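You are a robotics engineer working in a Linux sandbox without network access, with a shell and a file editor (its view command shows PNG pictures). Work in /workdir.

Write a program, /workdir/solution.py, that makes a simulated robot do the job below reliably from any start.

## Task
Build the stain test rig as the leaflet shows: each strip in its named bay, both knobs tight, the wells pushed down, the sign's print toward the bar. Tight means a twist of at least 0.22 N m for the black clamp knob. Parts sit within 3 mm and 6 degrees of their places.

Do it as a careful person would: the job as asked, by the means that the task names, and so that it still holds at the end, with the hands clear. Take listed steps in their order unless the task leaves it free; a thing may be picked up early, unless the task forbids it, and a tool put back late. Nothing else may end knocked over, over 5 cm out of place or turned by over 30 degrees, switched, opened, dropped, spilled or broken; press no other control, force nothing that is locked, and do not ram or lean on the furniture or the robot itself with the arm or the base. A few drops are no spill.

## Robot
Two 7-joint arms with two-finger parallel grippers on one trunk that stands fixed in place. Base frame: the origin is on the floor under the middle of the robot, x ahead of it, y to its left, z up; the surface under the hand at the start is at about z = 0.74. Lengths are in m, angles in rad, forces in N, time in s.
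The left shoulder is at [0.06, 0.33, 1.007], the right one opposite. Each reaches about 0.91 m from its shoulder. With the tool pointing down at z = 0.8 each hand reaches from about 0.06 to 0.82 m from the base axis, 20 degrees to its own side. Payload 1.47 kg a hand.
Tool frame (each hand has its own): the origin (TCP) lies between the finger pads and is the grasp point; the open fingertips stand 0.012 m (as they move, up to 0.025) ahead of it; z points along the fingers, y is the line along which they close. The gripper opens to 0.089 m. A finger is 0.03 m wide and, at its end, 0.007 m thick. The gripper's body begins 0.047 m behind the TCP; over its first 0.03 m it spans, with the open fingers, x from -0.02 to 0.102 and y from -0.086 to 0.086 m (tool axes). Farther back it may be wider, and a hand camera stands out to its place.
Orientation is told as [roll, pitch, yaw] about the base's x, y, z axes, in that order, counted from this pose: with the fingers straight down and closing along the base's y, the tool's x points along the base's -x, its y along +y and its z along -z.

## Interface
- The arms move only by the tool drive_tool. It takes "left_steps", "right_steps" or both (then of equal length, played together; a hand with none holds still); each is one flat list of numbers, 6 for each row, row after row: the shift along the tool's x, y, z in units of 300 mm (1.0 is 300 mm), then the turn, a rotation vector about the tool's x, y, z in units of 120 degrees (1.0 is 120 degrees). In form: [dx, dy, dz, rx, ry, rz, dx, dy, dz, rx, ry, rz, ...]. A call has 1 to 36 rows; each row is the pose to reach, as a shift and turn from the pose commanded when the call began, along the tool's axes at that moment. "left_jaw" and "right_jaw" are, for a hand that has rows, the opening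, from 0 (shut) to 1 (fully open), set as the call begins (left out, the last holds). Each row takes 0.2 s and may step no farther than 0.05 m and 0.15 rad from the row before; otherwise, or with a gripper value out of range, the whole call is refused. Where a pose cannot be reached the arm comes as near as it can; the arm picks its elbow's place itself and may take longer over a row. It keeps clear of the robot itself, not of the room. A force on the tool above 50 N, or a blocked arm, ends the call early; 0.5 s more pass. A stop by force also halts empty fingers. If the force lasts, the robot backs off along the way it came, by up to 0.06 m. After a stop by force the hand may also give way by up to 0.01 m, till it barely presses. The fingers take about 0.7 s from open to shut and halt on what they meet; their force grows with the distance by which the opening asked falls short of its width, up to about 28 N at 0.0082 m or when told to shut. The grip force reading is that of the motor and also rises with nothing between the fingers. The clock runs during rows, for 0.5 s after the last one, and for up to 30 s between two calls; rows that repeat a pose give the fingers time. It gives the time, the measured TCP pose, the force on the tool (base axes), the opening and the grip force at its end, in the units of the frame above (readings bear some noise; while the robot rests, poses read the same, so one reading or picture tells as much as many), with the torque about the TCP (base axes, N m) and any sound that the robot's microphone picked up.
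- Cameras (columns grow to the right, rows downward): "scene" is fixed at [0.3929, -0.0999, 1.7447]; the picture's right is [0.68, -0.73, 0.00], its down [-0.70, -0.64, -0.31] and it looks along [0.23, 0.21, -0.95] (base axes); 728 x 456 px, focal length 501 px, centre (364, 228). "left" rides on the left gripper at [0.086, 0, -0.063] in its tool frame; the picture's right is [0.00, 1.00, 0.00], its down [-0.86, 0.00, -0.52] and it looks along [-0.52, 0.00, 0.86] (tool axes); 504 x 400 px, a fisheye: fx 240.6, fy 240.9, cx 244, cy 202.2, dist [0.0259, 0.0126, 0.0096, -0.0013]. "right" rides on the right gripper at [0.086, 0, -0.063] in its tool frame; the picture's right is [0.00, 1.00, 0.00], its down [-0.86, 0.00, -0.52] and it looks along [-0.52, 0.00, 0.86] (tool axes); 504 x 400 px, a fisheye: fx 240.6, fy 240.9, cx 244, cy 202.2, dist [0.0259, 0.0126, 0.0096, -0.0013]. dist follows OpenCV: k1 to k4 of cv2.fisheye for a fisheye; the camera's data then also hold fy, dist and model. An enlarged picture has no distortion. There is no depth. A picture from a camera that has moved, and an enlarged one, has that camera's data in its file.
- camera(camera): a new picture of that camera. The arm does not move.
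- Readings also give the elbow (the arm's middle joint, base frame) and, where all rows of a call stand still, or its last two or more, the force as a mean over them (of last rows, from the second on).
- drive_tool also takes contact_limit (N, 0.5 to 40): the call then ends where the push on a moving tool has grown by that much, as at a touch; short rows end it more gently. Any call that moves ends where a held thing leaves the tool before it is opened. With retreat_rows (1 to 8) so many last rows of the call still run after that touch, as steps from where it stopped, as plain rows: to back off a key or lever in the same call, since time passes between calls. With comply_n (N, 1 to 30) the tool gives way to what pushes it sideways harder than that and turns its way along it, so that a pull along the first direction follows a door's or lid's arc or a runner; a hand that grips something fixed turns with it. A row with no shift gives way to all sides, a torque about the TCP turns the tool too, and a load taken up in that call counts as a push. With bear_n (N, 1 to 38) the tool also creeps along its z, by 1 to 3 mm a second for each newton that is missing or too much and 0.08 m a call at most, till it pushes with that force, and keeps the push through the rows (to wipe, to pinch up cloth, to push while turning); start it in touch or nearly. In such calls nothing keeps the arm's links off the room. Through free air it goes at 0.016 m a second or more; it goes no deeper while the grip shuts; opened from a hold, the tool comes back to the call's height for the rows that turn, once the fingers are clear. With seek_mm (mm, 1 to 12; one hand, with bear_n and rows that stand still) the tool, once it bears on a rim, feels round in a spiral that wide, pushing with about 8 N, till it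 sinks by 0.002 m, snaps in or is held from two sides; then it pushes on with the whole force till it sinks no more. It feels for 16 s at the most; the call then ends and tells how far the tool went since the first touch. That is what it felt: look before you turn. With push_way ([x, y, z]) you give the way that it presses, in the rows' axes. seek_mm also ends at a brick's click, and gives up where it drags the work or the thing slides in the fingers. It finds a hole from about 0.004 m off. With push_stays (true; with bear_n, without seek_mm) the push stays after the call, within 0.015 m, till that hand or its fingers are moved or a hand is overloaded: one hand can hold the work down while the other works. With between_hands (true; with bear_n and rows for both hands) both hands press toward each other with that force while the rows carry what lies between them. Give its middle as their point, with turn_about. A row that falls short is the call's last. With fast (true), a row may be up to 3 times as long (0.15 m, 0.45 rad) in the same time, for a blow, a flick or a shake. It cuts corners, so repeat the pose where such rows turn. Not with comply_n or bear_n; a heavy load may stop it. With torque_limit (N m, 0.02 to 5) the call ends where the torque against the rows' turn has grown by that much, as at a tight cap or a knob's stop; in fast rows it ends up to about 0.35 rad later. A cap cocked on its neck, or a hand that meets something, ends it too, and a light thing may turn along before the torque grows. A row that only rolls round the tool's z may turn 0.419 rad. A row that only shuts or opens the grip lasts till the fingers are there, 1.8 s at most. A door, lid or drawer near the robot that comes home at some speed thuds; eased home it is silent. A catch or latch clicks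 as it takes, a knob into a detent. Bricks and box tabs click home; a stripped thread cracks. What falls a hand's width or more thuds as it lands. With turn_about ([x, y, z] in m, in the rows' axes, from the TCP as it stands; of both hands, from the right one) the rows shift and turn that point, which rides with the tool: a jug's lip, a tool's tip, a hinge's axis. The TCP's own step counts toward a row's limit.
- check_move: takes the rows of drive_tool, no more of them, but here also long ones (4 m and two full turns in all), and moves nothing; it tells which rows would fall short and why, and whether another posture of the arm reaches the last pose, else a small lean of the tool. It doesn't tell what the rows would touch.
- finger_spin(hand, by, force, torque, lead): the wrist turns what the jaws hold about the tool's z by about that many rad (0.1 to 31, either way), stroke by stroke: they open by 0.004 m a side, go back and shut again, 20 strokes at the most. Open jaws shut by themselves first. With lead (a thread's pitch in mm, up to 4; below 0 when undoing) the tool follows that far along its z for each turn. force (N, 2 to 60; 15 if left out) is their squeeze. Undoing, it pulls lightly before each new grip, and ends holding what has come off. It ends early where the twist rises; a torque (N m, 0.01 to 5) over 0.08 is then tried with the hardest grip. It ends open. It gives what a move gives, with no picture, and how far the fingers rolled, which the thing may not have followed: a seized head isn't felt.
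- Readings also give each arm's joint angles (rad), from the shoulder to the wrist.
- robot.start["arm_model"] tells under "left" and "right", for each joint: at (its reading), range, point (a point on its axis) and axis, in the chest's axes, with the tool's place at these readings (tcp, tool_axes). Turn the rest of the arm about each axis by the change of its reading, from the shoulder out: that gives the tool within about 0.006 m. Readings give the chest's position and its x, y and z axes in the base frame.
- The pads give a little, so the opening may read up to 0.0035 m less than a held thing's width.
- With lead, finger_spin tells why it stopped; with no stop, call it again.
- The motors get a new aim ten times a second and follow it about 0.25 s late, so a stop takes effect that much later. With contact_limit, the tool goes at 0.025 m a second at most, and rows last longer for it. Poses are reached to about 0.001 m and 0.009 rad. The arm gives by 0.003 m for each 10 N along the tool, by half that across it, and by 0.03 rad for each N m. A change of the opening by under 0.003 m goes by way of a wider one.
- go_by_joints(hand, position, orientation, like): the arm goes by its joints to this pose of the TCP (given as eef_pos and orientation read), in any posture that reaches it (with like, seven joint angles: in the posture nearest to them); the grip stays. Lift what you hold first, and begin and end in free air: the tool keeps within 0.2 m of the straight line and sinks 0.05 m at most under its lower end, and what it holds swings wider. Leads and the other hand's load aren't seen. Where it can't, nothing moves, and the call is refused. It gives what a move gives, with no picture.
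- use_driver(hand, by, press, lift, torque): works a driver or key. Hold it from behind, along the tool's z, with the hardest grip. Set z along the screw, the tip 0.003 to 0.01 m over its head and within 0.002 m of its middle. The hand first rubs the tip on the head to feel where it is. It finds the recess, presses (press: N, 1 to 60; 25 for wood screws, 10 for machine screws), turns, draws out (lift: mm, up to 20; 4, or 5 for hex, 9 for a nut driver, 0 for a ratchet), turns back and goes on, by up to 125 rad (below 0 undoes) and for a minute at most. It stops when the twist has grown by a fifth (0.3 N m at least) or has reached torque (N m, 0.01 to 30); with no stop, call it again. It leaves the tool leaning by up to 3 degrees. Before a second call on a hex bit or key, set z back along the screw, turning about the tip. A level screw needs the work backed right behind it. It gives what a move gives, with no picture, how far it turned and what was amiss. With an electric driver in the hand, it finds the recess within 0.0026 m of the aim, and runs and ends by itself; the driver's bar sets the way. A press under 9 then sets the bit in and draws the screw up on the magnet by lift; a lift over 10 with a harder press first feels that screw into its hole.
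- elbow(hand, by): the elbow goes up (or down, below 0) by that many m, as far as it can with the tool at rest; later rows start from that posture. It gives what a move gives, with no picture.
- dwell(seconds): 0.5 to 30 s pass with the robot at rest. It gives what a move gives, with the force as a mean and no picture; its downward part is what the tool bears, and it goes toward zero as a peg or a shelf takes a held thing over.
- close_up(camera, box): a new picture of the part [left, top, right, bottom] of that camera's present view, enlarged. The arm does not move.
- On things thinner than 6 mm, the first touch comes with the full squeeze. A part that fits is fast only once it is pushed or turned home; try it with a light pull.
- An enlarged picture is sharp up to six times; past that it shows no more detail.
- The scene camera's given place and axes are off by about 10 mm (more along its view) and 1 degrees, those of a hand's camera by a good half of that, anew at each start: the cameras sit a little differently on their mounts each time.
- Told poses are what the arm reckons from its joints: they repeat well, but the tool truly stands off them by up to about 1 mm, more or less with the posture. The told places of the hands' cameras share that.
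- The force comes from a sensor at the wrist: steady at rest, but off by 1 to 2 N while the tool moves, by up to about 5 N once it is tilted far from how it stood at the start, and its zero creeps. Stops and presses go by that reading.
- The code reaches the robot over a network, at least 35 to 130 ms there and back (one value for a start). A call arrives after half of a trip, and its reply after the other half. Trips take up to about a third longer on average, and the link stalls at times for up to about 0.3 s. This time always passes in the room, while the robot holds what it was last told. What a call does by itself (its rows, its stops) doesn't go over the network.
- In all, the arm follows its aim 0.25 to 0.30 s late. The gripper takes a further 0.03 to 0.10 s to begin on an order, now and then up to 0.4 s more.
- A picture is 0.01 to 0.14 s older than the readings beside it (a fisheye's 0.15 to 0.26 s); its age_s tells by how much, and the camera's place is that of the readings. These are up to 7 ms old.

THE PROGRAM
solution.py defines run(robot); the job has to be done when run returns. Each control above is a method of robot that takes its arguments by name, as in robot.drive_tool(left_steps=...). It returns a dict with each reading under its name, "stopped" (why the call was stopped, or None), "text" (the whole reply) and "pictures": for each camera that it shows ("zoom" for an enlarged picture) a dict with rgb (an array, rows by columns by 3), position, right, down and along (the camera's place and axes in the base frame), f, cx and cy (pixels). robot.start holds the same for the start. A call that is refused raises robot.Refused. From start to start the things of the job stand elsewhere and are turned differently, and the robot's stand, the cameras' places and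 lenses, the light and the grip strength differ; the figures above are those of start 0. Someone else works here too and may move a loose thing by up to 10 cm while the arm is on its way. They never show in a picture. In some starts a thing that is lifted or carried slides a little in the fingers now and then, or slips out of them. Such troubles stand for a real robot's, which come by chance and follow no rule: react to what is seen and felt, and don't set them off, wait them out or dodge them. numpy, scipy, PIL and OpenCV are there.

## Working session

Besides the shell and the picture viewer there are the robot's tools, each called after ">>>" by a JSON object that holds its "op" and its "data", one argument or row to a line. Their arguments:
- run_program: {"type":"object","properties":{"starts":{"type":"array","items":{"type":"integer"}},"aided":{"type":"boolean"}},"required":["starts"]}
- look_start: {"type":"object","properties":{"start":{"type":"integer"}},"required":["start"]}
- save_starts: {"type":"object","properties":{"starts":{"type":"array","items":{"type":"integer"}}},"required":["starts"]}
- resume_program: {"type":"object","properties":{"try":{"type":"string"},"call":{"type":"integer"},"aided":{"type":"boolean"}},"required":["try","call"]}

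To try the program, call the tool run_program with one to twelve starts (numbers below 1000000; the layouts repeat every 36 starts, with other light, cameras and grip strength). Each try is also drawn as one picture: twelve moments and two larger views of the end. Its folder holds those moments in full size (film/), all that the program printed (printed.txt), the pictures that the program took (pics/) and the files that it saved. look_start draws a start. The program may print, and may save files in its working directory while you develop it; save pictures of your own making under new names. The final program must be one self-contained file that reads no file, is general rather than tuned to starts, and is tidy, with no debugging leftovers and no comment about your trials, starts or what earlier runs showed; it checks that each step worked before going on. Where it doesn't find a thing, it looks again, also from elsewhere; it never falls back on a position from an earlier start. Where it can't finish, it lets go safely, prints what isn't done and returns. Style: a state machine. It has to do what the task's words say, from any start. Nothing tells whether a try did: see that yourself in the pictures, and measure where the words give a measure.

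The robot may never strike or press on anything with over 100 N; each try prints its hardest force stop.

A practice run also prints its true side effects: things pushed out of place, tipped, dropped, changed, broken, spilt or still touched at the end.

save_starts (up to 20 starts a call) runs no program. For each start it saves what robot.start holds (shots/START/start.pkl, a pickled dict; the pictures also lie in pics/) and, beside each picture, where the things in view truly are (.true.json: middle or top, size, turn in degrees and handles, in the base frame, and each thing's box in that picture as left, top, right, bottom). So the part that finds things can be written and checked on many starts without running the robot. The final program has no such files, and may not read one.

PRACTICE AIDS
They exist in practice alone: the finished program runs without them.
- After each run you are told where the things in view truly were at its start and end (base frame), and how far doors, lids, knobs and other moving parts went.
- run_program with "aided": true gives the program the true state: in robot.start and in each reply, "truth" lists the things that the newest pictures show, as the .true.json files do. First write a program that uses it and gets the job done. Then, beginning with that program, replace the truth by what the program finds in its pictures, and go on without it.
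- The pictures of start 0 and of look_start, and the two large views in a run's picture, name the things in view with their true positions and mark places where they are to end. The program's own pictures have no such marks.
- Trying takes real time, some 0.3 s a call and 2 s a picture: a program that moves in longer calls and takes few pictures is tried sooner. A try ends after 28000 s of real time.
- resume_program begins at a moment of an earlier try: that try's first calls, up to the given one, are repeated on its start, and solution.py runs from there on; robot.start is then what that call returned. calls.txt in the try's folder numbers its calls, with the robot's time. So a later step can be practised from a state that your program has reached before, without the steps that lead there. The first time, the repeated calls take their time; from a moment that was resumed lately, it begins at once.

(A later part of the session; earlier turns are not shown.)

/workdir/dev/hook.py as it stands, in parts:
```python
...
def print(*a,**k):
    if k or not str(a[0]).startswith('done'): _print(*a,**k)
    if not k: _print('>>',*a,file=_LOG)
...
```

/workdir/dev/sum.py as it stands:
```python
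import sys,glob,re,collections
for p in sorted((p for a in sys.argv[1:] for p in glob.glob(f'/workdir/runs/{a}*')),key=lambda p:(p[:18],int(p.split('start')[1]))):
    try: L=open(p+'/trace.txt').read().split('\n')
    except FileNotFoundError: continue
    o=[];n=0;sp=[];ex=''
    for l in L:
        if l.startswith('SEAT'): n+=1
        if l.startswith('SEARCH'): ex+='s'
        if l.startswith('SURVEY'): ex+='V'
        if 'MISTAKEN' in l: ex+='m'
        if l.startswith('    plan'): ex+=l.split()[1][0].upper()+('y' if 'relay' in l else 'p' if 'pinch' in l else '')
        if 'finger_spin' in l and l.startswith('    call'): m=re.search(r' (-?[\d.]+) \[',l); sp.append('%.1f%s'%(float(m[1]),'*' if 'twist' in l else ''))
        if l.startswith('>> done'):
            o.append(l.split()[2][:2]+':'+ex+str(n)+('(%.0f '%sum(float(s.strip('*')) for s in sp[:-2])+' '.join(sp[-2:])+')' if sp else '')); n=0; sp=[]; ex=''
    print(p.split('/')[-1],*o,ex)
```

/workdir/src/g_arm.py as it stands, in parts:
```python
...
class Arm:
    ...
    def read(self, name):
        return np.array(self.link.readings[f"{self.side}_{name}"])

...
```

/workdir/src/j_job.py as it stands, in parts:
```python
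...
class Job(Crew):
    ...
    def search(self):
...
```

>>> {"op": "run_program", "data": {
  "starts": [88,89,90,91,92,93,94,95,96,97,98,99]
}}

```text
start 88: the program ran to its end; ended at 861 s after 349 calls; force stops 0; side effects: none; picture: runs/031_start88/film.png
truly, at the start (base frame, m): test rig base middle [0.45, 0.094, 0.773], turned -16.0 degrees; plastic test strip middle [0.57, 0.397, 0.752], turned -86.0 degrees; pine test strip middle [0.607, 0.301, 0.752], turned 8.0 degrees; composite test strip middle [0.367, 0.361, 0.752], turned 65.0 degrees; red clamp bar middle [0.7, 0.112, 0.757], turned -84.0 degrees; white stain well middle [0.616, -0.093, 0.758], turned 74.0 degrees; white stain well middle [0.678, -0.234, 0.758], turned 80.0 degrees; white stain well middle [0.421, -0.262, 0.758], turned 81.0 degrees; yellow test sign middle [0.715, 0.41, 0.782], turned -67.0 degrees; black clamp knob middle [0.519, -0.112, 0.751], turned 135.0 degrees; black clamp knob middle [0.665, -0.288, 0.751], turned 94.0 degrees; east letter tile middle [0.543, -0.38, 0.75], turned -170.0 degrees; south letter tile middle [0.633, -0.38, 0.75], turned 5.0 degrees; orange compass point middle [0.551, -0.46, 0.75], turned 86.0 degrees; pine bar rest middle [0.7, 0.112, 0.746], turned -84.0 degrees
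truly, at the end (base frame, m): test rig base middle [0.45, 0.094, 0.773], turned -16.0 degrees; plastic test strip middle [0.376, 0.111, 0.767], turned 164.0 degrees; pine test strip middle [0.449, 0.089, 0.767], turned -16.0 degrees; composite test strip middle [0.522, 0.068, 0.767], turned -16.0 degrees; red clamp bar middle [0.449, 0.089, 0.785], turned -16.0 degrees; white stain well middle [0.376, 0.111, 0.798], turned 90.0 degrees; white stain well middle [0.522, 0.068, 0.798], turned 115.0 degrees; white stain well middle [0.449, 0.088, 0.798], turned -32.0 degrees; yellow test sign middle [0.469, 0.161, 0.785], turned -16.0 degrees; black clamp knob middle [0.314, 0.129, 0.801], turned 86.0 degrees; black clamp knob middle [0.583, 0.05, 0.801], turned 58.0 degrees; cream compass point middle [0.556, -0.539, 0.75], turned -82.0 degrees; orange compass point middle [0.551, -0.46, 0.75], turned 86.0 degrees; east letter tile middle [0.543, -0.38, 0.75], turned -170.0 degrees; south letter tile middle [0.633, -0.38, 0.75], turned 5.0 degrees
The rig is built.

start 89: the program ran to its end; ended at 848 s after 336 calls; force stops 0; side effects: none; picture: runs/031_start89/film.png
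truly, at the start (base frame, m): test rig base middle [0.513, 0.105, 0.773], turned -128.0 degrees; plastic test strip middle [0.598, 0.389, 0.752], turned 167.0 degrees; pine test strip middle [0.853, 0.36, 0.752], turned 62.0 degrees; composite test strip middle [0.5, 0.404, 0.752], turned 165.0 degrees; red clamp bar middle [0.74, 0.078, 0.757], turned -88.0 degrees; white stain well middle [0.73, -0.145, 0.758], turned 157.0 degrees; white stain well middle [0.533, -0.213, 0.758], turned 113.0 degrees; white stain well middle [0.739, -0.253, 0.758], turned 120.0 degrees; yellow test sign middle [0.707, 0.357, 0.782], turned -93.0 degrees; black clamp knob middle [0.554, -0.15, 0.751], turned 94.0 degrees; black clamp knob middle [0.626, -0.207, 0.751], turned 171.0 degrees; cream compass point middle [0.556, -0.54, 0.75], turned -82.0 degrees; orange compass point middle [0.55, -0.46, 0.75], turned 86.0 degrees; orange compass point middle [0.681, -0.54, 0.75], turned -95.0 degrees; pine card stand middle [0.706, 0.357, 0.752], turned -93.0 degrees; east letter tile middle [0.543, -0.38, 0.75], turned -170.0 degrees
truly, at the end (base frame, m): test rig base middle [0.513, 0.105, 0.773], turned -127.0 degrees; plastic test strip middle [0.556, 0.169, 0.767], turned 53.0 degrees; pine test strip middle [0.509, 0.109, 0.767], turned -128.0 degrees; composite test strip middle [0.462, 0.048, 0.767], turned 52.0 degrees; red clamp bar middle [0.509, 0.108, 0.785], turned 53.0 degrees; white stain well middle [0.555, 0.169, 0.798], turned -152.0 degrees; white stain well middle [0.51, 0.108, 0.798], turned 81.0 degrees; white stain well middle [0.464, 0.048, 0.798], turned 155.0 degrees; yellow test sign middle [0.568, 0.064, 0.785], turned -127.0 degrees; black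 clamp knob middle [0.594, 0.219, 0.801], turned 104.0 degrees; black clamp knob middle [0.424, -0.003, 0.801], turned -175.0 degrees; cream compass point middle [0.556, -0.54, 0.75], turned -82.0 degrees; orange compass point middle [0.55, -0.46, 0.75], turned 86.0 degrees; east letter tile middle [0.543, -0.38, 0.75], turned -170.0 degrees; south letter tile middle [0.633, -0.38, 0.75], turned 5.0 degrees
The rig is built.

start 90: the program ran to its end; ended at 900 s after 349 calls; force stops 0; side effects: none; picture: runs/031_start90/film.png
truly, at the start (base frame, m): test rig base middle [0.61, 0.075, 0.773], turned -92.0 degrees; plastic test strip middle [0.458, 0.203, 0.752], turned 167.0 degrees; pine test strip middle [0.656, 0.516, 0.752], turned 103.0 degrees; composite test strip middle [0.498, 0.369, 0.752], turned 80.0 degrees; red clamp bar middle [0.753, 0.082, 0.757], turned -93.0 degrees; white stain well middle [0.461, 0.058, 0.758], turned 138.0 degrees; white stain well middle [0.594, -0.245, 0.758], turned 67.0 degrees; white stain well middle [0.352, -0.007, 0.758], turned 45.0 degrees; yellow test sign middle [0.618, 0.347, 0.782], turned -100.0 degrees; black clamp knob middle [0.694, -0.23, 0.751], turned -105.0 degrees; black clamp knob middle [0.428, -0.28, 0.751], turned 174.0 degrees; east letter tile middle [0.543, -0.38, 0.75], turned -170.0 degrees; south letter tile middle [0.633, -0.38, 0.75], turned 5.0 degrees; pine card stand middle [0.616, 0.347, 0.752], turned -100.0 degrees; orange compass point middle [0.551, -0.46, 0.75], turned 86.0 degrees
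truly, at the end (base frame, m): test rig base middle [0.609, 0.075, 0.773], turned -92.0 degrees; plastic test strip middle [0.607, 0.151, 0.767], turned -92.0 degrees; pine test strip middle [0.604, 0.076, 0.767], turned 88.0 degrees; composite test strip middle [0.601, -0.001, 0.767], turned 88.0 degrees; red clamp bar middle [0.604, 0.075, 0.785], turned 88.0 degrees; white stain well middle [0.607, 0.151, 0.798], turned 132.0 degrees; white stain well middle [0.601, -0.001, 0.798], turned 84.0 degrees; white stain well middle [0.604, 0.075, 0.798], turned 101.0 degrees; yellow test sign middle [0.677, 0.072, 0.785], turned -92.0 degrees; black clamp knob middle [0.61, 0.215, 0.801], turned -101.0 degrees; black clamp knob middle [0.599, -0.065, 0.801], turned 159.0 degrees; cream compass point middle [0.556, -0.539, 0.75], turned -82.0 degrees; orange compass point middle [0.551, -0.46, 0.75], turned 86.0 degrees; east letter tile middle [0.543, -0.38, 0.75], turned -170.0 degrees; pine card stand middle [0.617, 0.347, 0.752], turned -100.0 degrees; south letter tile middle [0.633, -0.38, 0.75], turned 5.0 degrees
The rig is built.

start 91: the program ran to its end; ended at 882 s after 354 calls; force stops 0; side effects: none; picture: runs/031_start91/film.png
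truly, at the start (base frame, m): test rig base middle [0.604, -0.051, 0.773], turned -86.0 degrees; plastic test strip middle [0.557, 0.201, 0.752], turned -84.0 degrees; pine test strip middle [0.64, 0.392, 0.752], turned -47.0 degrees; composite test strip middle [0.416, 0.248, 0.752], turned 103.0 degrees; red clamp bar middle [0.748, -0.04, 0.757], turned -92.0 degrees; white stain well middle [0.579, -0.297, 0.758], turned 94.0 degrees; white stain well middle [0.565, -0.396, 0.758], turned -167.0 degrees; white stain well middle [0.699, -0.436, 0.758], turned 129.0 degrees; yellow test sign middle [0.744, 0.224, 0.782], turned -98.0 degrees; black clamp knob middle [0.4, -0.062, 0.751], turned 130.0 degrees; black clamp knob middle [0.657, -0.273, 0.751], turned 133.0 degrees; pine card stand middle [0.743, 0.224, 0.752], turned -98.0 degrees
truly, at the end (base frame, m): test rig base middle [0.604, -0.051, 0.773], turned -86.0 degrees; plastic test strip middle [0.594, 0.025, 0.767], turned -86.0 degrees; pine test strip middle [0.6, -0.052, 0.767], turned -87.0 degrees; composite test strip middle [0.603, -0.128, 0.767], turned 94.0 degrees; red clamp bar middle [0.599, -0.051, 0.785], turned 94.0 degrees; white stain well middle [0.595, 0.025, 0.798], turned 79.0 degrees; white stain well middle [0.6, -0.051, 0.798], turned -158.0 degrees; white stain well middle [0.604, -0.127, 0.798], turned -178.0 degrees; yellow test sign middle [0.672, -0.047, 0.785], turned -86.0 degrees; black clamp knob middle [0.59, 0.088, 0.801], turned 110.0 degrees; black clamp knob middle [0.608, -0.191, 0.801], turned 111.0 degrees; east letter tile middle [0.543, -0.53, 0.75], turned -170.0 degrees; orange compass point middle [0.551, -0.61, 0.75], turned 86.0 degrees; cream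 compass point middle [0.556, -0.689, 0.75], turned -82.0 degrees; south letter tile middle [0.633, -0.53, 0.75], turned 5.0 degrees
The rig is built.

start 92: the program ran to its end; ended at 909 s after 369 calls; force stops 0; side effects: none; picture: runs/031_start92/film.png
truly, at the start (base frame, m): test rig base middle [0.476, 0.015, 0.773], turned -169.0 degrees; plastic test strip middle [0.564, 0.309, 0.752], turned -99.0 degrees; pine test strip middle [0.665, 0.452, 0.752], turned -41.0 degrees; composite test strip middle [0.449, 0.229, 0.752], turned -101.0 degrees; red clamp bar middle [0.715, -0.04, 0.757], turned -95.0 degrees; white stain well middle [0.595, -0.301, 0.758], turned 41.0 degrees; white stain well middle [0.441, -0.352, 0.758], turned 32.0 degrees; white stain well middle [0.832, -0.186, 0.758], turned 67.0 degrees; yellow test sign middle [0.728, 0.223, 0.782], turned -99.0 degrees; black clamp knob middle [0.578, -0.245, 0.751], turned 85.0 degrees; black clamp knob middle [0.657, -0.345, 0.751], turned -135.0 degrees; east letter tile middle [0.543, -0.48, 0.75], turned -170.0 degrees; pine bar rest middle [0.715, -0.04, 0.746], turned -95.0 degrees; south letter tile middle [0.633, -0.48, 0.75], turned 5.0 degrees; orange compass point middle [0.551, -0.56, 0.75], turned 86.0 degrees; pine card stand middle [0.727, 0.223, 0.752], turned -99.0 degrees
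truly, at the end (base frame, m): test rig base middle [0.476, 0.015, 0.773], turned -169.0 degrees; plastic test strip middle [0.55, 0.035, 0.767], turned -168.0 degrees; pine test strip middle [0.475, 0.02, 0.767], turned -169.0 degrees; composite test strip middle [0.4, 0.006, 0.767], turned -168.0 degrees; red clamp bar middle [0.475, 0.02, 0.785], turned -168.0 degrees; white stain well middle [0.55, 0.036, 0.798], turned 58.0 degrees; white stain well middle [0.474, 0.021, 0.798], turned 167.0 degrees; white stain well middle [0.401, 0.005, 0.798], turned -119.0 degrees; yellow test sign middle [0.49, -0.052, 0.785], turned -169.0 degrees; black clamp knob middle [0.612, 0.048, 0.801], turned 145.0 degrees; black clamp knob middle [0.337, -0.008, 0.801], turned -119.0 degrees; east letter tile middle [0.543, -0.48, 0.75], turned -170.0 degrees; orange compass point middle [0.551, -0.56, 0.75], turned 86.0 degrees; cream compass point middle [0.556, -0.639, 0.75], turned -82.0 degrees; south letter tile middle [0.633, -0.48, 0.75], turned 5.0 degrees
clamp bar on the studs, carry: stopped (right hand): the held thing left the tool; the commanded pose is now the measured one
The rig is built.

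start 93: the program ran to its end; ended at 977 s after 410 calls; force stops 0; side effects: none; picture: runs/031_start93/film.png
truly, at the start (base frame, m): test rig base middle [0.601, 0.033, 0.773], turned -91.0 degrees; plastic test strip middle [0.444, 0.223, 0.752], turned 64.0 degrees; pine test strip middle [0.614, 0.426, 0.752], turned -128.0 degrees; composite test strip middle [0.452, 0.341, 0.752], turned 175.0 degrees; red clamp bar middle [0.736, 0.008, 0.757], turned -93.0 degrees; white stain well middle [0.752, -0.408, 0.758], turned -171.0 degrees; white stain well middle [0.496, -0.325, 0.758], turned -85.0 degrees; white stain well middle [0.519, -0.208, 0.758], turned -119.0 degrees; yellow test sign middle [0.605, 0.299, 0.782], turned -125.0 degrees; black clamp knob middle [0.439, -0.011, 0.751], turned -168.0 degrees; black clamp knob middle [0.617, -0.334, 0.751], turned -18.0 degrees; pine card stand middle [0.604, 0.299, 0.752], turned -125.0 degrees; east letter tile middle [0.543, -0.48, 0.75], turned -170.0 degrees; pine bar rest middle [0.736, 0.008, 0.746], turned -93.0 degrees
truly, at the end (base frame, m): test rig base middle [0.601, 0.032, 0.773], turned -91.0 degrees; plastic test strip middle [0.597, 0.109, 0.767], turned 89.0 degrees; pine test strip middle [0.596, 0.033, 0.767], turned -91.0 degrees; composite test strip middle [0.594, -0.044, 0.767], turned 89.0 degrees; red clamp bar middle [0.596, 0.032, 0.785], turned 89.0 degrees; white stain well middle [0.596, -0.043, 0.798], turned -150.0 degrees; white stain well middle [0.597, 0.032, 0.798], turned -20.0 degrees; white stain well middle [0.598, 0.108, 0.798], turned -168.0 degrees; yellow test sign middle [0.669, 0.032, 0.785], turned -91.0 degrees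; black clamp knob middle [0.597, 0.172, 0.801], turned -135.0 degrees; black clamp knob middle [0.594, -0.108, 0.801], turned -17.0 degrees; east letter tile middle [0.543, -0.48, 0.75], turned -170.0 degrees; orange compass point middle [0.551, -0.56, 0.75], turned 86.0 degrees; pine card stand middle [0.604, 0.299, 0.752], turned -125.0 degrees; cream compass point middle [0.556, -0.639, 0.75], turned -82.0 degrees; south letter tile middle [0.633, -0.48, 0.75], turned 5.0 degrees
knob 2 tight, grasp: the fingers closed to 0 mm
knob 2 tight, tighten: the knob has not stayed tight
The rig is built.

start 94: the program ran to its end; ended at 975 s after 406 calls; force stops 0; side effects: none; picture: runs/031_start94/film.png
truly, at the start (base frame, m): test rig base middle [0.515, -0.093, 0.773], turned 4.0 degrees; plastic test strip middle [0.459, 0.214, 0.752], turned -39.0 degrees; pine test strip middle [0.602, 0.334, 0.752], turned 63.0 degrees; composite test strip middle [0.631, 0.079, 0.752], turned 54.0 degrees; red clamp bar middle [0.738, -0.113, 0.757], turned -94.0 degrees; white stain well middle [0.662, -0.389, 0.758], turned 144.0 degrees; white stain well middle [0.546, -0.231, 0.758], turned -128.0 degrees; white stain well middle [0.607, -0.294, 0.758], turned 5.0 degrees; yellow test sign middle [0.727, 0.213, 0.782], turned -66.0 degrees; black clamp knob middle [0.741, -0.383, 0.751], turned -26.0 degrees; black clamp knob middle [0.473, -0.249, 0.751], turned -104.0 degrees; pine card stand middle [0.726, 0.212, 0.752], turned -66.0 degrees; pine bar rest middle [0.738, -0.113, 0.746], turned -94.0 degrees
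truly, at the end (base frame, m): test rig base middle [0.515, -0.094, 0.773], turned 4.0 degrees; plastic test strip middle [0.44, -0.103, 0.767], turned -176.0 degrees; pine test strip middle [0.515, -0.099, 0.767], turned 4.0 degrees; composite test strip middle [0.592, -0.094, 0.767], turned 4.0 degrees; red clamp bar middle [0.516, -0.099, 0.785], turned -176.0 degrees; white stain well middle [0.592, -0.094, 0.798], turned 166.0 degrees; white stain well middle [0.439, -0.104, 0.798], turned -172.0 degrees; white stain well middle [0.516, -0.099, 0.798], turned 12.0 degrees; yellow test sign middle [0.511, -0.026, 0.785], turned 4.0 degrees; black clamp knob middle [0.655, -0.09, 0.801], turned 19.0 degrees; black clamp knob middle [0.375, -0.108, 0.801], turned -72.0 degrees; east letter tile middle [0.543, -0.58, 0.75], turned -170.0 degrees; orange compass point middle [0.551, -0.66, 0.75], turned 86.0 degrees; south letter tile middle [0.633, -0.58, 0.75], turned 5.0 degrees; cream compass point middle [0.556, -0.739, 0.75], turned -82.0 degrees
plastic strip in its bay, grasp: the fingers met something on their way down
well down on the pine strip, carry: stopped (right hand): the held thing left the tool; the commanded pose is now the measured one
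The rig is built.

start 95: the program ran to its end; ended at 1018 s after 409 calls; force stops 0; side effects: none; picture: runs/031_start95/film.png
truly, at the start (base frame, m): test rig base middle [0.459, -0.101, 0.773], turned -42.0 degrees; plastic test strip middle [0.517, 0.14, 0.752], turned 93.0 degrees; pine test strip middle [0.431, 0.466, 0.752], turned -102.0 degrees; composite test strip middle [0.528, 0.26, 0.752], turned -17.0 degrees; red clamp bar middle [0.704, -0.026, 0.757], turned -81.0 degrees; white stain well middle [0.811, -0.211, 0.758], turned 113.0 degrees; white stain well middle [0.688, -0.361, 0.758], turned -92.0 degrees; white stain well middle [0.736, -0.295, 0.758], turned -111.0 degrees; yellow test sign middle [0.651, 0.314, 0.782], turned -72.0 degrees; black clamp knob middle [0.579, -0.309, 0.751], turned -101.0 degrees; black clamp knob middle [0.476, -0.331, 0.751], turned -12.0 degrees; pine card stand middle [0.65, 0.314, 0.752], turned -72.0 degrees; east letter tile middle [0.543, -0.48, 0.75], turned -170.0 degrees
truly, at the end (base frame, m): test rig base middle [0.457, -0.103, 0.773], turned -42.0 degrees; plastic test strip middle [0.396, -0.056, 0.767], turned -42.0 degrees; pine test strip middle [0.454, -0.106, 0.767], turned 138.0 degrees; composite test strip middle [0.511, -0.157, 0.767], turned 138.0 degrees; red clamp bar middle [0.453, -0.106, 0.785], turned 138.0 degrees; white stain well middle [0.51, -0.156, 0.798], turned 160.0 degrees; white stain well middle [0.453, -0.106, 0.798], turned -58.0 degrees; white stain well middle [0.397, -0.055, 0.798], turned -75.0 degrees; yellow test sign middle [0.502, -0.052, 0.785], turned -42.0 degrees; black clamp knob middle [0.558, -0.2, 0.801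], turned -147.0 degrees; black clamp knob middle [0.349, -0.014, 0.801], turned -61.0 degrees; east letter tile middle [0.543, -0.48, 0.75], turned -170.0 degrees; orange compass point middle [0.551, -0.56, 0.75], turned 86.0 degrees; cream compass point middle [0.556, -0.639, 0.75], turned -82.0 degrees; pine card stand middle [0.651, 0.314, 0.752], turned -72.0 degrees; south letter tile middle [0.633, -0.48, 0.75], turned 5.0 degrees
plastic strip in its bay, carry: stopped (left hand): the held thing left the tool; the commanded pose is now the measured one
well down on the plastic strip, carry: stopped in row 7 (right hand): the held thing left the tool; the commanded pose is now the measured one
The rig is built.

start 96: the program ran to its end; ended at 905 s after 373 calls; force stops 0; side effects: none; picture: runs/031_start96/film.png
truly, at the start (base frame, m): test rig base middle [0.498, -0.111, 0.773], turned 91.0 degrees; plastic test strip middle [0.487, 0.152, 0.752], turned 34.0 degrees; pine test strip middle [0.482, 0.396, 0.752], turned -12.0 degrees; composite test strip middle [0.795, 0.276, 0.752], turned -65.0 degrees; red clamp bar middle [0.74, -0.051, 0.757], turned -85.0 degrees; white stain well middle [0.657, -0.405, 0.758], turned 127.0 degrees; white stain well middle [0.626, -0.138, 0.758], turned 169.0 degrees; white stain well middle [0.424, -0.332, 0.758], turned -36.0 degrees; yellow test sign middle [0.633, 0.216, 0.782], turned -96.0 degrees; black clamp knob middle [0.585, -0.374, 0.751], turned 166.0 degrees; black clamp knob middle [0.68, -0.268, 0.751], turned -81.0 degrees; pine card stand middle [0.632, 0.216, 0.752], turned -96.0 degrees
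truly, at the end (base frame, m): test rig base middle [0.497, -0.111, 0.773], turned 91.0 degrees; plastic test strip middle [0.504, -0.187, 0.767], turned 92.0 degrees; pine test strip middle [0.502, -0.111, 0.767], turned 91.0 degrees; composite test strip middle [0.5, -0.035, 0.767], turned -89.0 degrees; red clamp bar middle [0.503, -0.111, 0.785], turned 91.0 degrees; white stain well middle [0.502, -0.035, 0.798], turned 163.0 degrees; white stain well middle [0.506, -0.187, 0.798], turned -168.0 degrees; white stain well middle [0.504, -0.111, 0.798], turned -58.0 degrees; yellow test sign middle [0.43, -0.113, 0.785], turned 91.0 degrees; black clamp knob middle [0.506, -0.251, 0.801], turned 108.0 degrees; black clamp knob middle [0.499, 0.029, 0.801], turned -101.0 degrees; east letter tile middle [0.543, -0.58, 0.75], turned -170.0 degrees; orange compass point middle [0.551, -0.66, 0.75], turned 86.0 degrees; pine card stand middle [0.633, 0.216, 0.752], turned -96.0 degrees; south letter tile middle [0.633, -0.58, 0.75], turned 5.0 degrees; cream compass point middle [0.556, -0.739, 0.75], turned -82.0 degrees
composite strip in its bay, carry: stopped in row 7 (left hand): the held thing left the tool; the commanded pose is now the measured one
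The rig is built.

start 97: the program ran to its end; ended at 931 s after 368 calls; force stops 0; side effects: none; picture: runs/031_start97/film.png
truly, at the start (base frame, m): test rig base middle [0.523, -0.023, 0.773], turned 126.0 degrees; plastic test strip middle [0.442, 0.222, 0.752], turned -101.0 degrees; pine test strip middle [0.555, 0.502, 0.752], turned 8.0 degrees; composite test strip middle [0.477, 0.319, 0.752], turned 172.0 degrees; red clamp bar middle [0.745, -0.073, 0.757], turned -86.0 degrees; white stain well middle [0.704, -0.265, 0.758], turned 177.0 degrees; white stain well middle [0.454, -0.253, 0.758], turned 78.0 degrees; white stain well middle [0.625, -0.262, 0.758], turned -9.0 degrees; yellow test sign middle [0.665, 0.29, 0.782], turned -73.0 degrees; black clamp knob middle [0.801, -0.363, 0.751], turned -114.0 degrees; black clamp knob middle [0.703, -0.375, 0.751], turned -81.0 degrees; pine card stand middle [0.664, 0.29, 0.752], turned -73.0 degrees; cream compass point middle [0.556, -0.639, 0.75], turned -82.0 degrees; orange compass point middle [0.551, -0.56, 0.75], turned 86.0 degrees; east letter tile middle [0.543, -0.48, 0.75], turned -170.0 degrees; south letter tile middle [0.633, -0.48, 0.75], turned 5.0 degrees
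truly, at the end (base frame, m): test rig base middle [0.522, -0.024, 0.773], turned 126.0 degrees; plastic test strip middle [0.571, -0.082, 0.767], turned -53.0 degrees; pine test strip middle [0.526, -0.02, 0.767], turned 126.0 degrees; composite test strip middle [0.481, 0.04, 0.767], turned 126.0 degrees; red clamp bar middle [0.526, -0.021, 0.785], turned -54.0 degrees; white stain well middle [0.482, 0.041, 0.798], turned -142.0 degrees; white stain well middle [0.527, -0.02, 0.798], turned 79.0 degrees; white stain well middle [0.572, -0.082, 0.798], turned 33.0 degrees; yellow test sign middle [0.466, -0.066, 0.785], turned 126.0 degrees; black clamp knob middle [0.443, 0.092, 0.801], turned -130.0 degrees; black clamp knob middle [0.609, -0.134, 0.801], turned -100.0 degrees; east letter tile middle [0.543, -0.48, 0.75], turned -170.0 degrees; orange compass point middle [0.551, -0.56, 0.75], turned 86.0 degrees; cream compass point middle [0.556, -0.639, 0.75], turned -82.0 degrees; south letter tile middle [0.633, -0.48, 0.75], turned 5.0 degrees; pine card stand middle [0.664, 0.29, 0.752], turned -73.0 degrees
plastic strip in its bay, grasp: the fingers closed to 0 mm
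The rig is built.

start 98: the program ran to its end; ended at 957 s after 394 calls; force stops 0; side effects: none; picture: runs/031_start98/film.png
truly, at the start (base frame, m): test rig base middle [0.605, -0.106, 0.773], turned -92.0 degrees; plastic test strip middle [0.448, -0.051, 0.752], turned -140.0 degrees; pine test strip middle [0.647, 0.337, 0.752], turned 172.0 degrees; composite test strip middle [0.665, 0.142, 0.752], turned -173.0 degrees; red clamp bar middle [0.745, -0.151, 0.757], turned -91.0 degrees; white stain well middle [0.799, -0.433, 0.758], turned 28.0 degrees; white stain well middle [0.602, -0.31, 0.758], turned 20.0 degrees; white stain well middle [0.463, -0.375, 0.758], turned -40.0 degrees; yellow test sign middle [0.591, 0.196, 0.782], turned -89.0 degrees; black clamp knob middle [0.407, -0.194, 0.751], turned 106.0 degrees; black clamp knob middle [0.67, -0.369, 0.751], turned -33.0 degrees; pine card stand middle [0.59, 0.196, 0.752], turned -89.0 degrees; pine bar rest middle [0.745, -0.151, 0.746], turned -91.0 degrees
truly, at the end (base frame, m): test rig base middle [0.605, -0.106, 0.773], turned -92.0 degrees; plastic test strip middle [0.602, -0.03, 0.767], turned -92.0 degrees; pine test strip middle [0.6, -0.105, 0.767], turned 88.0 degrees; composite test strip middle [0.597, -0.182, 0.767], turned 88.0 degrees; red clamp bar middle [0.601, -0.106, 0.785], turned -92.0 degrees; white stain well middle [0.598, -0.182, 0.798], turned 71.0 degrees; white stain well middle [0.604, -0.03, 0.798], turned 118.0 degrees; white stain well middle [0.601, -0.106, 0.798], turned -18.0 degrees; yellow test sign middle [0.672, -0.109, 0.785], turned -92.0 degrees; black clamp knob middle [0.605, 0.034, 0.801], turned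 46.0 degrees; black clamp knob middle [0.595, -0.246, 0.801], turned -48.0 degrees; east letter tile middle [0.543, -0.58, 0.75], turned -170.0 degrees; pine card stand middle [0.59, 0.196, 0.752], turned -89.0 degrees; orange compass point middle [0.551, -0.66, 0.75], turned 86.0 degrees; south letter tile middle [0.633, -0.58, 0.75], turned 5.0 degrees; cream compass point middle [0.556, -0.739, 0.75], turned -82.0 degrees
well down on the pine strip, grasp: the fingers closed to 0 mm
The rig is built.

start 99: the program ran to its end; ended at 905 s after 368 calls; force stops 0; side effects: none; picture: runs/031_start99/film.png
truly, at the start (base frame, m): test rig base middle [0.6, -0.081, 0.773], turned -89.0 degrees; plastic test strip middle [0.556, 0.196, 0.752], turned 87.0 degrees; pine test strip middle [0.556, 0.393, 0.752], turned -137.0 degrees; composite test strip middle [0.353, 0.192, 0.752], turned -112.0 degrees; red clamp bar middle [0.737, -0.035, 0.757], turned -86.0 degrees; white stain well middle [0.399, -0.255, 0.758], turned -103.0 degrees; white stain well middle [0.451, -0.129, 0.758], turned -113.0 degrees; white stain well middle [0.596, -0.445, 0.758], turned 133.0 degrees; yellow test sign middle [0.711, 0.207, 0.782], turned -65.0 degrees; black clamp knob middle [0.51, -0.384, 0.751], turned 77.0 degrees; black clamp knob middle [0.585, -0.345, 0.751], turned 27.0 degrees
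truly, at the end (base frame, m): test rig base middle [0.6, -0.081, 0.773], turned -89.0 degrees; plastic test strip middle [0.594, -0.005, 0.767], turned 90.0 degrees; pine test strip middle [0.594, -0.081, 0.767], turned -89.0 degrees; composite test strip middle [0.595, -0.158, 0.767], turned -89.0 degrees; red clamp bar middle [0.594, -0.082, 0.785], turned 91.0 degrees; white stain well middle [0.595, -0.082, 0.798], turned 131.0 degrees; white stain well middle [0.594, -0.006, 0.798], turned -169.0 degrees; white stain well middle [0.595, -0.157, 0.798], turned -176.0 degrees; yellow test sign middle [0.668, -0.081, 0.785], turned -89.0 degrees; black clamp knob middle [0.596, -0.222, 0.801], turned 18.0 degrees; black clamp knob middle [0.593, 0.058, 0.801], turned 52.0 degrees; east letter tile middle [0.543, -0.53, 0.75], turned -170.0 degrees; orange compass point middle [0.551, -0.61, 0.75], turned 86.0 degrees; cream compass point middle [0.556, -0.689, 0.75], turned -82.0 degrees; south letter tile middle [0.633, -0.53, 0.75], turned 5.0 degrees
well down on the plastic strip, grasp: the fingers closed to 0 mm
The rig is built.
```

```bash
cd /workdir && python dev/sum.py 030 031 | cut -c1-220; awk '/done: knob 1/{f=1} /done: knob 2/{f=0} f' runs/031_start93/trace.txt | grep -v "fit " | cut -c1-210 | tail -32; grep -n "def spin" -A22 src/g_arm.py
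```

```text
030_start86 pl:VL1 pi:L1 co:L1 cl:R1 kn:R1(38 0.0* 0.0*) kn:R1(37 0.0* 0.0*) we:R1 we:R1 we:R1 si:L1 
030_start87 pl:VL1 pi:L1 co:L1 cl:R1 kn:R1(38 0.0* 0.0*) kn:R1(38 0.0* 0.0*) we:R1 we:R1 we:RyssR1 si:L1 
031_start88 pl:VL1 pi:L1 co:L1 cl:L1 kn:L1(38 0.0* 0.0*) kn:R1(38 0.0* 0.0*) we:R1 we:R1 we:R1 si:L1 
031_start89 pl:VL1 pi:L1 co:L1 cl:L1 kn:L1(38 0.0* 0.0*) kn:R1(38 0.0* 0.0*) we:R1 we:R1 we:R1 si:L1 
031_start90 pl:VL1 pi:L1 co:L1 cl:L1 kn:R1(38 0.0* 0.0*) kn:R1(38 0.1* 0.0*) we:L1 we:L1 we:R1 si:L1 
031_start91 pl:VL1 pi:L1 co:L1 cl:R1 kn:R1(38 0.0* 0.0*) kn:R1(38 0.0* 0.0*) we:R1 we:R1 we:R1 si:L1 
031_start92 pl:VL1 pi:L1 co:L1 cl:RssR1 kn:R1(38 0.0* 0.0*) kn:R1(38 0.0* 0.0*) we:R1 we:R1 we:R1 si:L1 
031_start93 pl:VL1 pi:L1 co:L1 cl:L1 kn:L1(38 0.0* 0.0*) kn:RssRss1(42 0.5 0.0*) we:R1 we:R1 we:R1 si:L1 
031_start94 pl:VLssL1 pi:L1 co:L1 cl:R1 kn:R1(38 0.0* 0.0*) kn:R1(38 0.0* 0.0*) we:R1 we:RssR1 we:R1 si:L1 
031_start95 pl:VLssR1 pi:L1 co:L1 cl:R1 kn:R1(38 0.0* 0.0*) kn:R1(38 0.0* 0.0*) we:RssR1 we:R1 we:R1 si:L1 
031_start96 pl:VL1 pi:L1 co:LssL1 cl:R1 kn:R1(38 0.0* 0.0*) kn:R1(38 0.0* 0.0*) we:R1 we:R1 we:R1 si:L1 
031_start97 pl:VLssL1 pi:L1 co:L1 cl:R1 kn:R1(38 0.0* 0.0*) kn:R1(38 0.0* 0.0*) we:R1 we:R1 we:R1 si:L1 
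031_start98 pl:VL1 pi:L1 co:L1 cl:R1 kn:R1(38 0.0* 0.0*) kn:R1(38 0.0* 0.0*) we:R1 we:RssR1 we:R1 si:RR1 
031_start99 pl:VL1 pi:L1 co:L1 cl:R1 kn:R1(38 0.0* 0.0*) kn:R1(38 0.0* 0.0*) we:RssR1 we:R1 we:R1 si:L1 
RECOVER call 189 view 50 right [ 0.6168 -0.3342  0.7713] 0.0
SEARCH call 190 view 50 right [ 0.6168 -0.3342  0.7713] 0.0081
    fallen 0.89[ 0.661 -0.301  0.75 ]-121/2 0.87[ 0.661 -0.301  0.75 ]54/0 0.86[ 0.661 -0.301  0.75 ]-6/0
SEARCH call 201 view 53 right [ 0.6165 -0.3339  0.9298] 0.0888
EXAMINE call 201 view 53 right [ 0.6165 -0.3339  0.9298] 0.0888
    -> [ 0.661 -0.301  0.751]-127/0 sure
CHOOSE call 213 view 59 right [ 0.6604 -0.3013  0.8452] 0.0888
    plan right  slants 0 0 open 51 cost 0.03 [ 0.661 -0.301  0.751]-97/0 [ 0.594 -0.107  0.801]-60/0 cpu 0.6
APPROACH call 213 view 59 right [ 0.6604 -0.3013  0.8452] 0.0888
GRASP call 218 view 60 right [ 0.6608 -0.3016  0.8309] 0.0507
CARRY call 221 view 60 right [ 0.6603 -0.302   0.8072] 0.0347
SEAT call 226 view 62 right [ 0.5945 -0.1067  0.8679] 0.0347
    call 232 drive_tool t 509.7 stopped in row 9 (right hand): the force on the tool changed by as muc   [0.5948, -0.1069, 0.8278] [0.0, -0.5, 0.3] 0.0347
TIGHTEN call 234 view 64 right [ 0.5951 -0.1067  0.8986] 0.0431
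    call 240 finger_spin t 572.7 None  14.992 [0.5951, -0.107, 0.822] [-0.1, -0.3, -0.2] 0.0521
    call 242 finger_spin t 631.0 None  14.992 [0.5952, -0.1063, 0.8219] [-0.1, -0.2, -0.5] 0.0535
    call 244 finger_spin t 674.6 the twist at the wrist rose to the torque asked for  7.819 [0.5947, -0.1062, 0.824] [0.1, -0.7, -0.3] 0.0532
    call 245 finger_spin t 686.6 the twist at the wrist rose to the torque asked for  0.087 [0.5946, -0.1067, 0.8239] [-0.1, -0.3, -0.2] 0.0524
    call 246 finger_spin t 701.8 None  0.995 [0.5948, -0.108, 0.8237] [0.2, 0.1, -0.3] 0.0524
>> knob 2 tight, tighten: the knob has not stayed tight
RECOVER call 246 view 64 right [ 0.5948 -0.108   0.8237] 0.0524
SEARCH call 246 view 64 right [ 0.5948 -0.108   0.8237] 0.0524
    fallen 0.83[ 0.595 -0.107  0.8  ]-152/1 0.82[ 0.595 -0.107  0.8  ]91/0 0.82[ 0.595 -0.107  0.801]-59/0
SEARCH call 257 view 67 right [ 0.5954 -0.1071  0.9302] 0.0888
EXAMINE call 257 view 67 right [ 0.5954 -0.1071  0.9302] 0.0888
    -> [ 0.595 -0.107  0.801]-149/0 sure
CHOOSE call 269 view 73 right [ 0.5949 -0.1068  0.8893] 0.0888
TIGHTEN call 269 view 73 right [ 0.5949 -0.1068  0.8893] 0.0888
    call 275 finger_spin t 766.6 the twist at the wrist rose to the torque asked for  3.473 [0.5935, -0.1058, 0.8256] [0.1, -0.1, -0.6] 0.0532
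    call 276 finger_spin t 773.0 None  0.506 [0.5932, -0.1064, 0.8253] [0.0, 0.0, -0.7] 0.0532
    call 277 finger_spin t 785.2 the twist at the wrist rose to the torque asked for  0.017 [0.594, -0.1062, 0.8255] [-0.2, -0.4, -0.5] 0.0524
CHECK call 278 view 73 right [ 0.5938 -0.1062  0.8957] 0.0524
370:    def spin(self, angle, torque):
371-        """Turn what is between the fingers along its thread; returns how far, and whether up to that torque."""
372-        reply = self.link.call("finger_spin", hand=self.side, by=float(angle), torque=torque,
373-                               lead=float(np.sign(angle)) * THREAD_PITCH / MM)
374-        self.aim = self.tool
375-        if reply["stopped"] and "torque asked for" not in reply["stopped"]:
376-            raise Trouble(reply["stopped"])
377-        return reply["fingers rolled"], bool(reply["stopped"])
378-
379-    def withdraw(self):
380-        """Open, back out along the fingers, and park."""
381-        self.jaws(self.opening + 2 * RELEASE)
382-        self.glide(self.aim @ shift(z=-0.07))
383-        self.park()
384-
385-    def park(self):
386-        if np.linalg.norm(self.aim[:3, 3] - PARKING[self.side]) > 0.01:
387-            self.travel(self.pose_at(PARKING[self.side], 1.2 * np.sign(self.shoulder[1])))
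388-
389-    # pictures
390-
391-    def can_hover(self, t):
392-        return self.posture(t) is not None and gap(t, FULL_OPEN, self.room.tall_points()) > 0.03
```

```bash
cd /workdir && cat > dev/k1.py <<'EOF'
import re,glob,numpy as np
T={74:[(0.585,-0.475,-138),(0.616,-0.311,32),(0.508,-0.226,-136),(0.516,0.054,43)],
75:[(0.44,-0.476,-148),(0.45,-0.26,-120),(0.34,-0.064,131),(0.619,-0.09,-111)],
76:[(0.543,-0.371,-158),(0.502,-0.197,158),(0.607,0.038,122),(0.344,-0.057,100)],
77:[(0.818,-0.133,117),(0.639,-0.143,-9),(0.6,-0.048,74),(0.596,0.232,15)],
78:[(0.452,-0.225,108),(0.694,-0.403,-76),(0.355,-0.013,117),(0.629,0.043,-61)],
79:[(0.665,-0.485,-80),(0.518,-0.272,126),(0.379,-0.074,-29),(0.65,-0.007,26)],
80:[(0.839,-0.347,-153),(0.651,-0.31,-134),(0.605,-0.223,-165),(0.609,0.057,-138)],
81:[(0.729,-0.284,138),(0.407,-0.095,157),(0.57,-0.184,129),(0.587,0.096,132)],
82:[(0.653,-0.328,5),(0.586,-0.413,81),(0.6,0.052,15),(0.603,-0.228,43)],
83:[(0.642,-0.195,105),(0.615,-0.372,-123),(0.38,0.014,139),(0.66,0.022,-105)],
84:[(0.464,-0.229,-87),(0.737,-0.244,-124),(0.596,0.142,-105),(0.608,-0.138,-106)],
86:[(0.503,-0.275,-1),(0.442,-0.393,-2),(0.6,-0.148,-101),(0.355,-0.012,-103)],
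87:[(0.502,-0.269,-113),(0.66,-0.404,72),(0.651,-0.124,135),(0.371,-0.128,79)],
88:[(0.519,-0.112,135),(0.665,-0.288,94),(0.314,0.129,86),(0.583,0.05,58)],
89:[(0.554,-0.15,94),(0.626,-0.207,171),(0.594,0.219,104),(0.424,-0.003,-175)],
90:[(0.694,-0.23,-105),(0.428,-0.28,174),(0.61,0.215,-101),(0.599,-0.065,159)],
91:[(0.4,-0.062,130),(0.657,-0.273,133),(0.59,0.088,110),(0.608,-0.191,111)],
92:[(0.578,-0.245,85),(0.657,-0.345,-135),(0.612,0.048,145),(0.337,-0.008,-119)],
93:[(0.439,-0.011,-168),(0.617,-0.334,-18),(0.597,0.172,-135),(0.594,-0.108,-17)],
94:[(0.741,-0.383,-26),(0.473,-0.249,-104),(0.655,-0.09,19),(0.375,-0.108,-72)],
95:[(0.579,-0.309,-101),(0.476,-0.331,-12),(0.558,-0.2,-147),(0.349,-0.014,-61)],
96:[(0.585,-0.374,166),(0.68,-0.268,-81),(0.506,-0.251,108),(0.499,0.029,-101)],
97:[(0.801,-0.363,-114),(0.703,-0.375,-81),(0.443,0.092,-130),(0.609,-0.134,-100)],
98:[(0.407,-0.194,106),(0.67,-0.369,-33),(0.605,0.034,46),(0.595,-0.246,-48)],
99:[(0.51,-0.384,77),(0.585,-0.345,27),(0.596,-0.222,18),(0.593,0.058,52)]}
for n,K in T.items():
    L=open(glob.glob(f'runs/0*_start{n}/trace.txt')[0]).read().split('\n'); o=[]; K=np.array(K); sp=[]
    for l in L:
        if l.startswith('    plan'): P=re.findall(r'\[([^\]]*)\](-?\d+)/',l); P=[(np.array(a.split(),float),int(b)) for a,b in P]
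        if 'finger_spin' in l and l.startswith('    call'): m=re.search(r' (-?[\d.]+) \[',l); sp.append('%.2f%s'%(float(m[1]),'*' if 'twist' in l else ''))
        if l.startswith('>> done: knob'):
            d=np.linalg.norm(K[:2,:2]-P[0][0][:2],axis=1); a=K[d.argmin()]; b=K[2+np.linalg.norm(K[2:,:2]-P[1][0][:2],axis=1).argmin()]
            o.append('%4d%s %-34s'%((a[2]+P[1][1]-P[0][1]-b[2]+180)%360-180,'?' if d.min()>.004 else ' ',' '.join(sp[2:]))); sp=[]
    print(n,*o)
EOF
python dev/k1.py; grep -n "finger_spin" runs/031_start93/calls.txt | tail -8 | cut -c1-250
```

```text
74   32  7.92* 0.51 0.02*                     17  8.03* 0.02* 0.02*                 
75   42  8.24* 0.00* 0.02*                    32  7.68* 0.02* 0.02*                 
76   15  8.06* 0.00* 0.02*                    37  7.66* 0.02* 0.00*                 
77   22  7.99* 0.02* 0.02*                    45  8.26* 0.00* 0.02*                 
78   29  8.17* 0.02* 0.02*                    21  8.12* 0.02* 0.02*                 
79   30  7.47* 0.00* 0.00*                    20  8.17* 0.00* 0.00*                 
80   39  8.20* 0.02* 0.02*                    27  7.92* 0.02* 0.02*                 
81   33  8.08* 0.02* 0.00*                    21  7.98* 0.02* 0.00*                 
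82   29  7.92* 0.00* 0.02*                    34  8.08* 0.00* 0.02*                 
83   20  7.94* 0.00* 0.00*                    29  7.94* 0.02* 0.00*                 
84   46  8.10* 0.02* 0.02*                    45  7.99* 0.02* 0.02*                 
86   27  7.85* 0.02* 0.02*                    33  7.33* 0.02* 0.00*                 
87   36  7.64* 0.00* 0.00*                    27  7.99* 0.00* 0.00*                 
88   45  7.84* 0.02* 0.02*                    18  8.10* 0.02* 0.00*                 
89   40  7.82* 0.02* 0.02*                    27  7.99* 0.02* 0.00*                 
90   29  7.50* 0.02* 0.02*                    25  8.10* 0.09* 0.02*                 
91   16  7.64* 0.00* 0.00*                    20  8.06* 0.00* 0.00*                 
92   30  8.10* 0.02* 0.00*                    30  7.84* 0.00* 0.02*                 
93   30  7.99* 0.02* 0.02*                    36? 7.82* 0.09* 0.99 3.47* 0.51 0.02* 
94   19  8.17* 0.00* 0.02*                    22  7.82* 0.00* 0.00*                 
95   23  7.80* 0.02* 0.02*                    23  7.92* 0.02* 0.02*                 
96   43  7.99* 0.02* 0.00*                    42  8.08* 0.00* 0.00*                 
97   34  7.89* 0.00* 0.00*                    38  7.89* 0.00* 0.00*                 
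98   32  7.84* 0.02* 0.00*                    32  8.08* 0.02* 0.02*                 
99   38  7.77* 0.02* 0.02*                    28  8.12* 0.02* 0.02*                 
240:240 572.7 s finger_spin
242:242 631.0 s finger_spin
244:244 674.6 s finger_spin
245:245 686.6 s finger_spin
246:246 701.8 s finger_spin
275:275 766.6 s finger_spin
276:276 773.0 s finger_spin
277:277 785.2 s finger_spin
```

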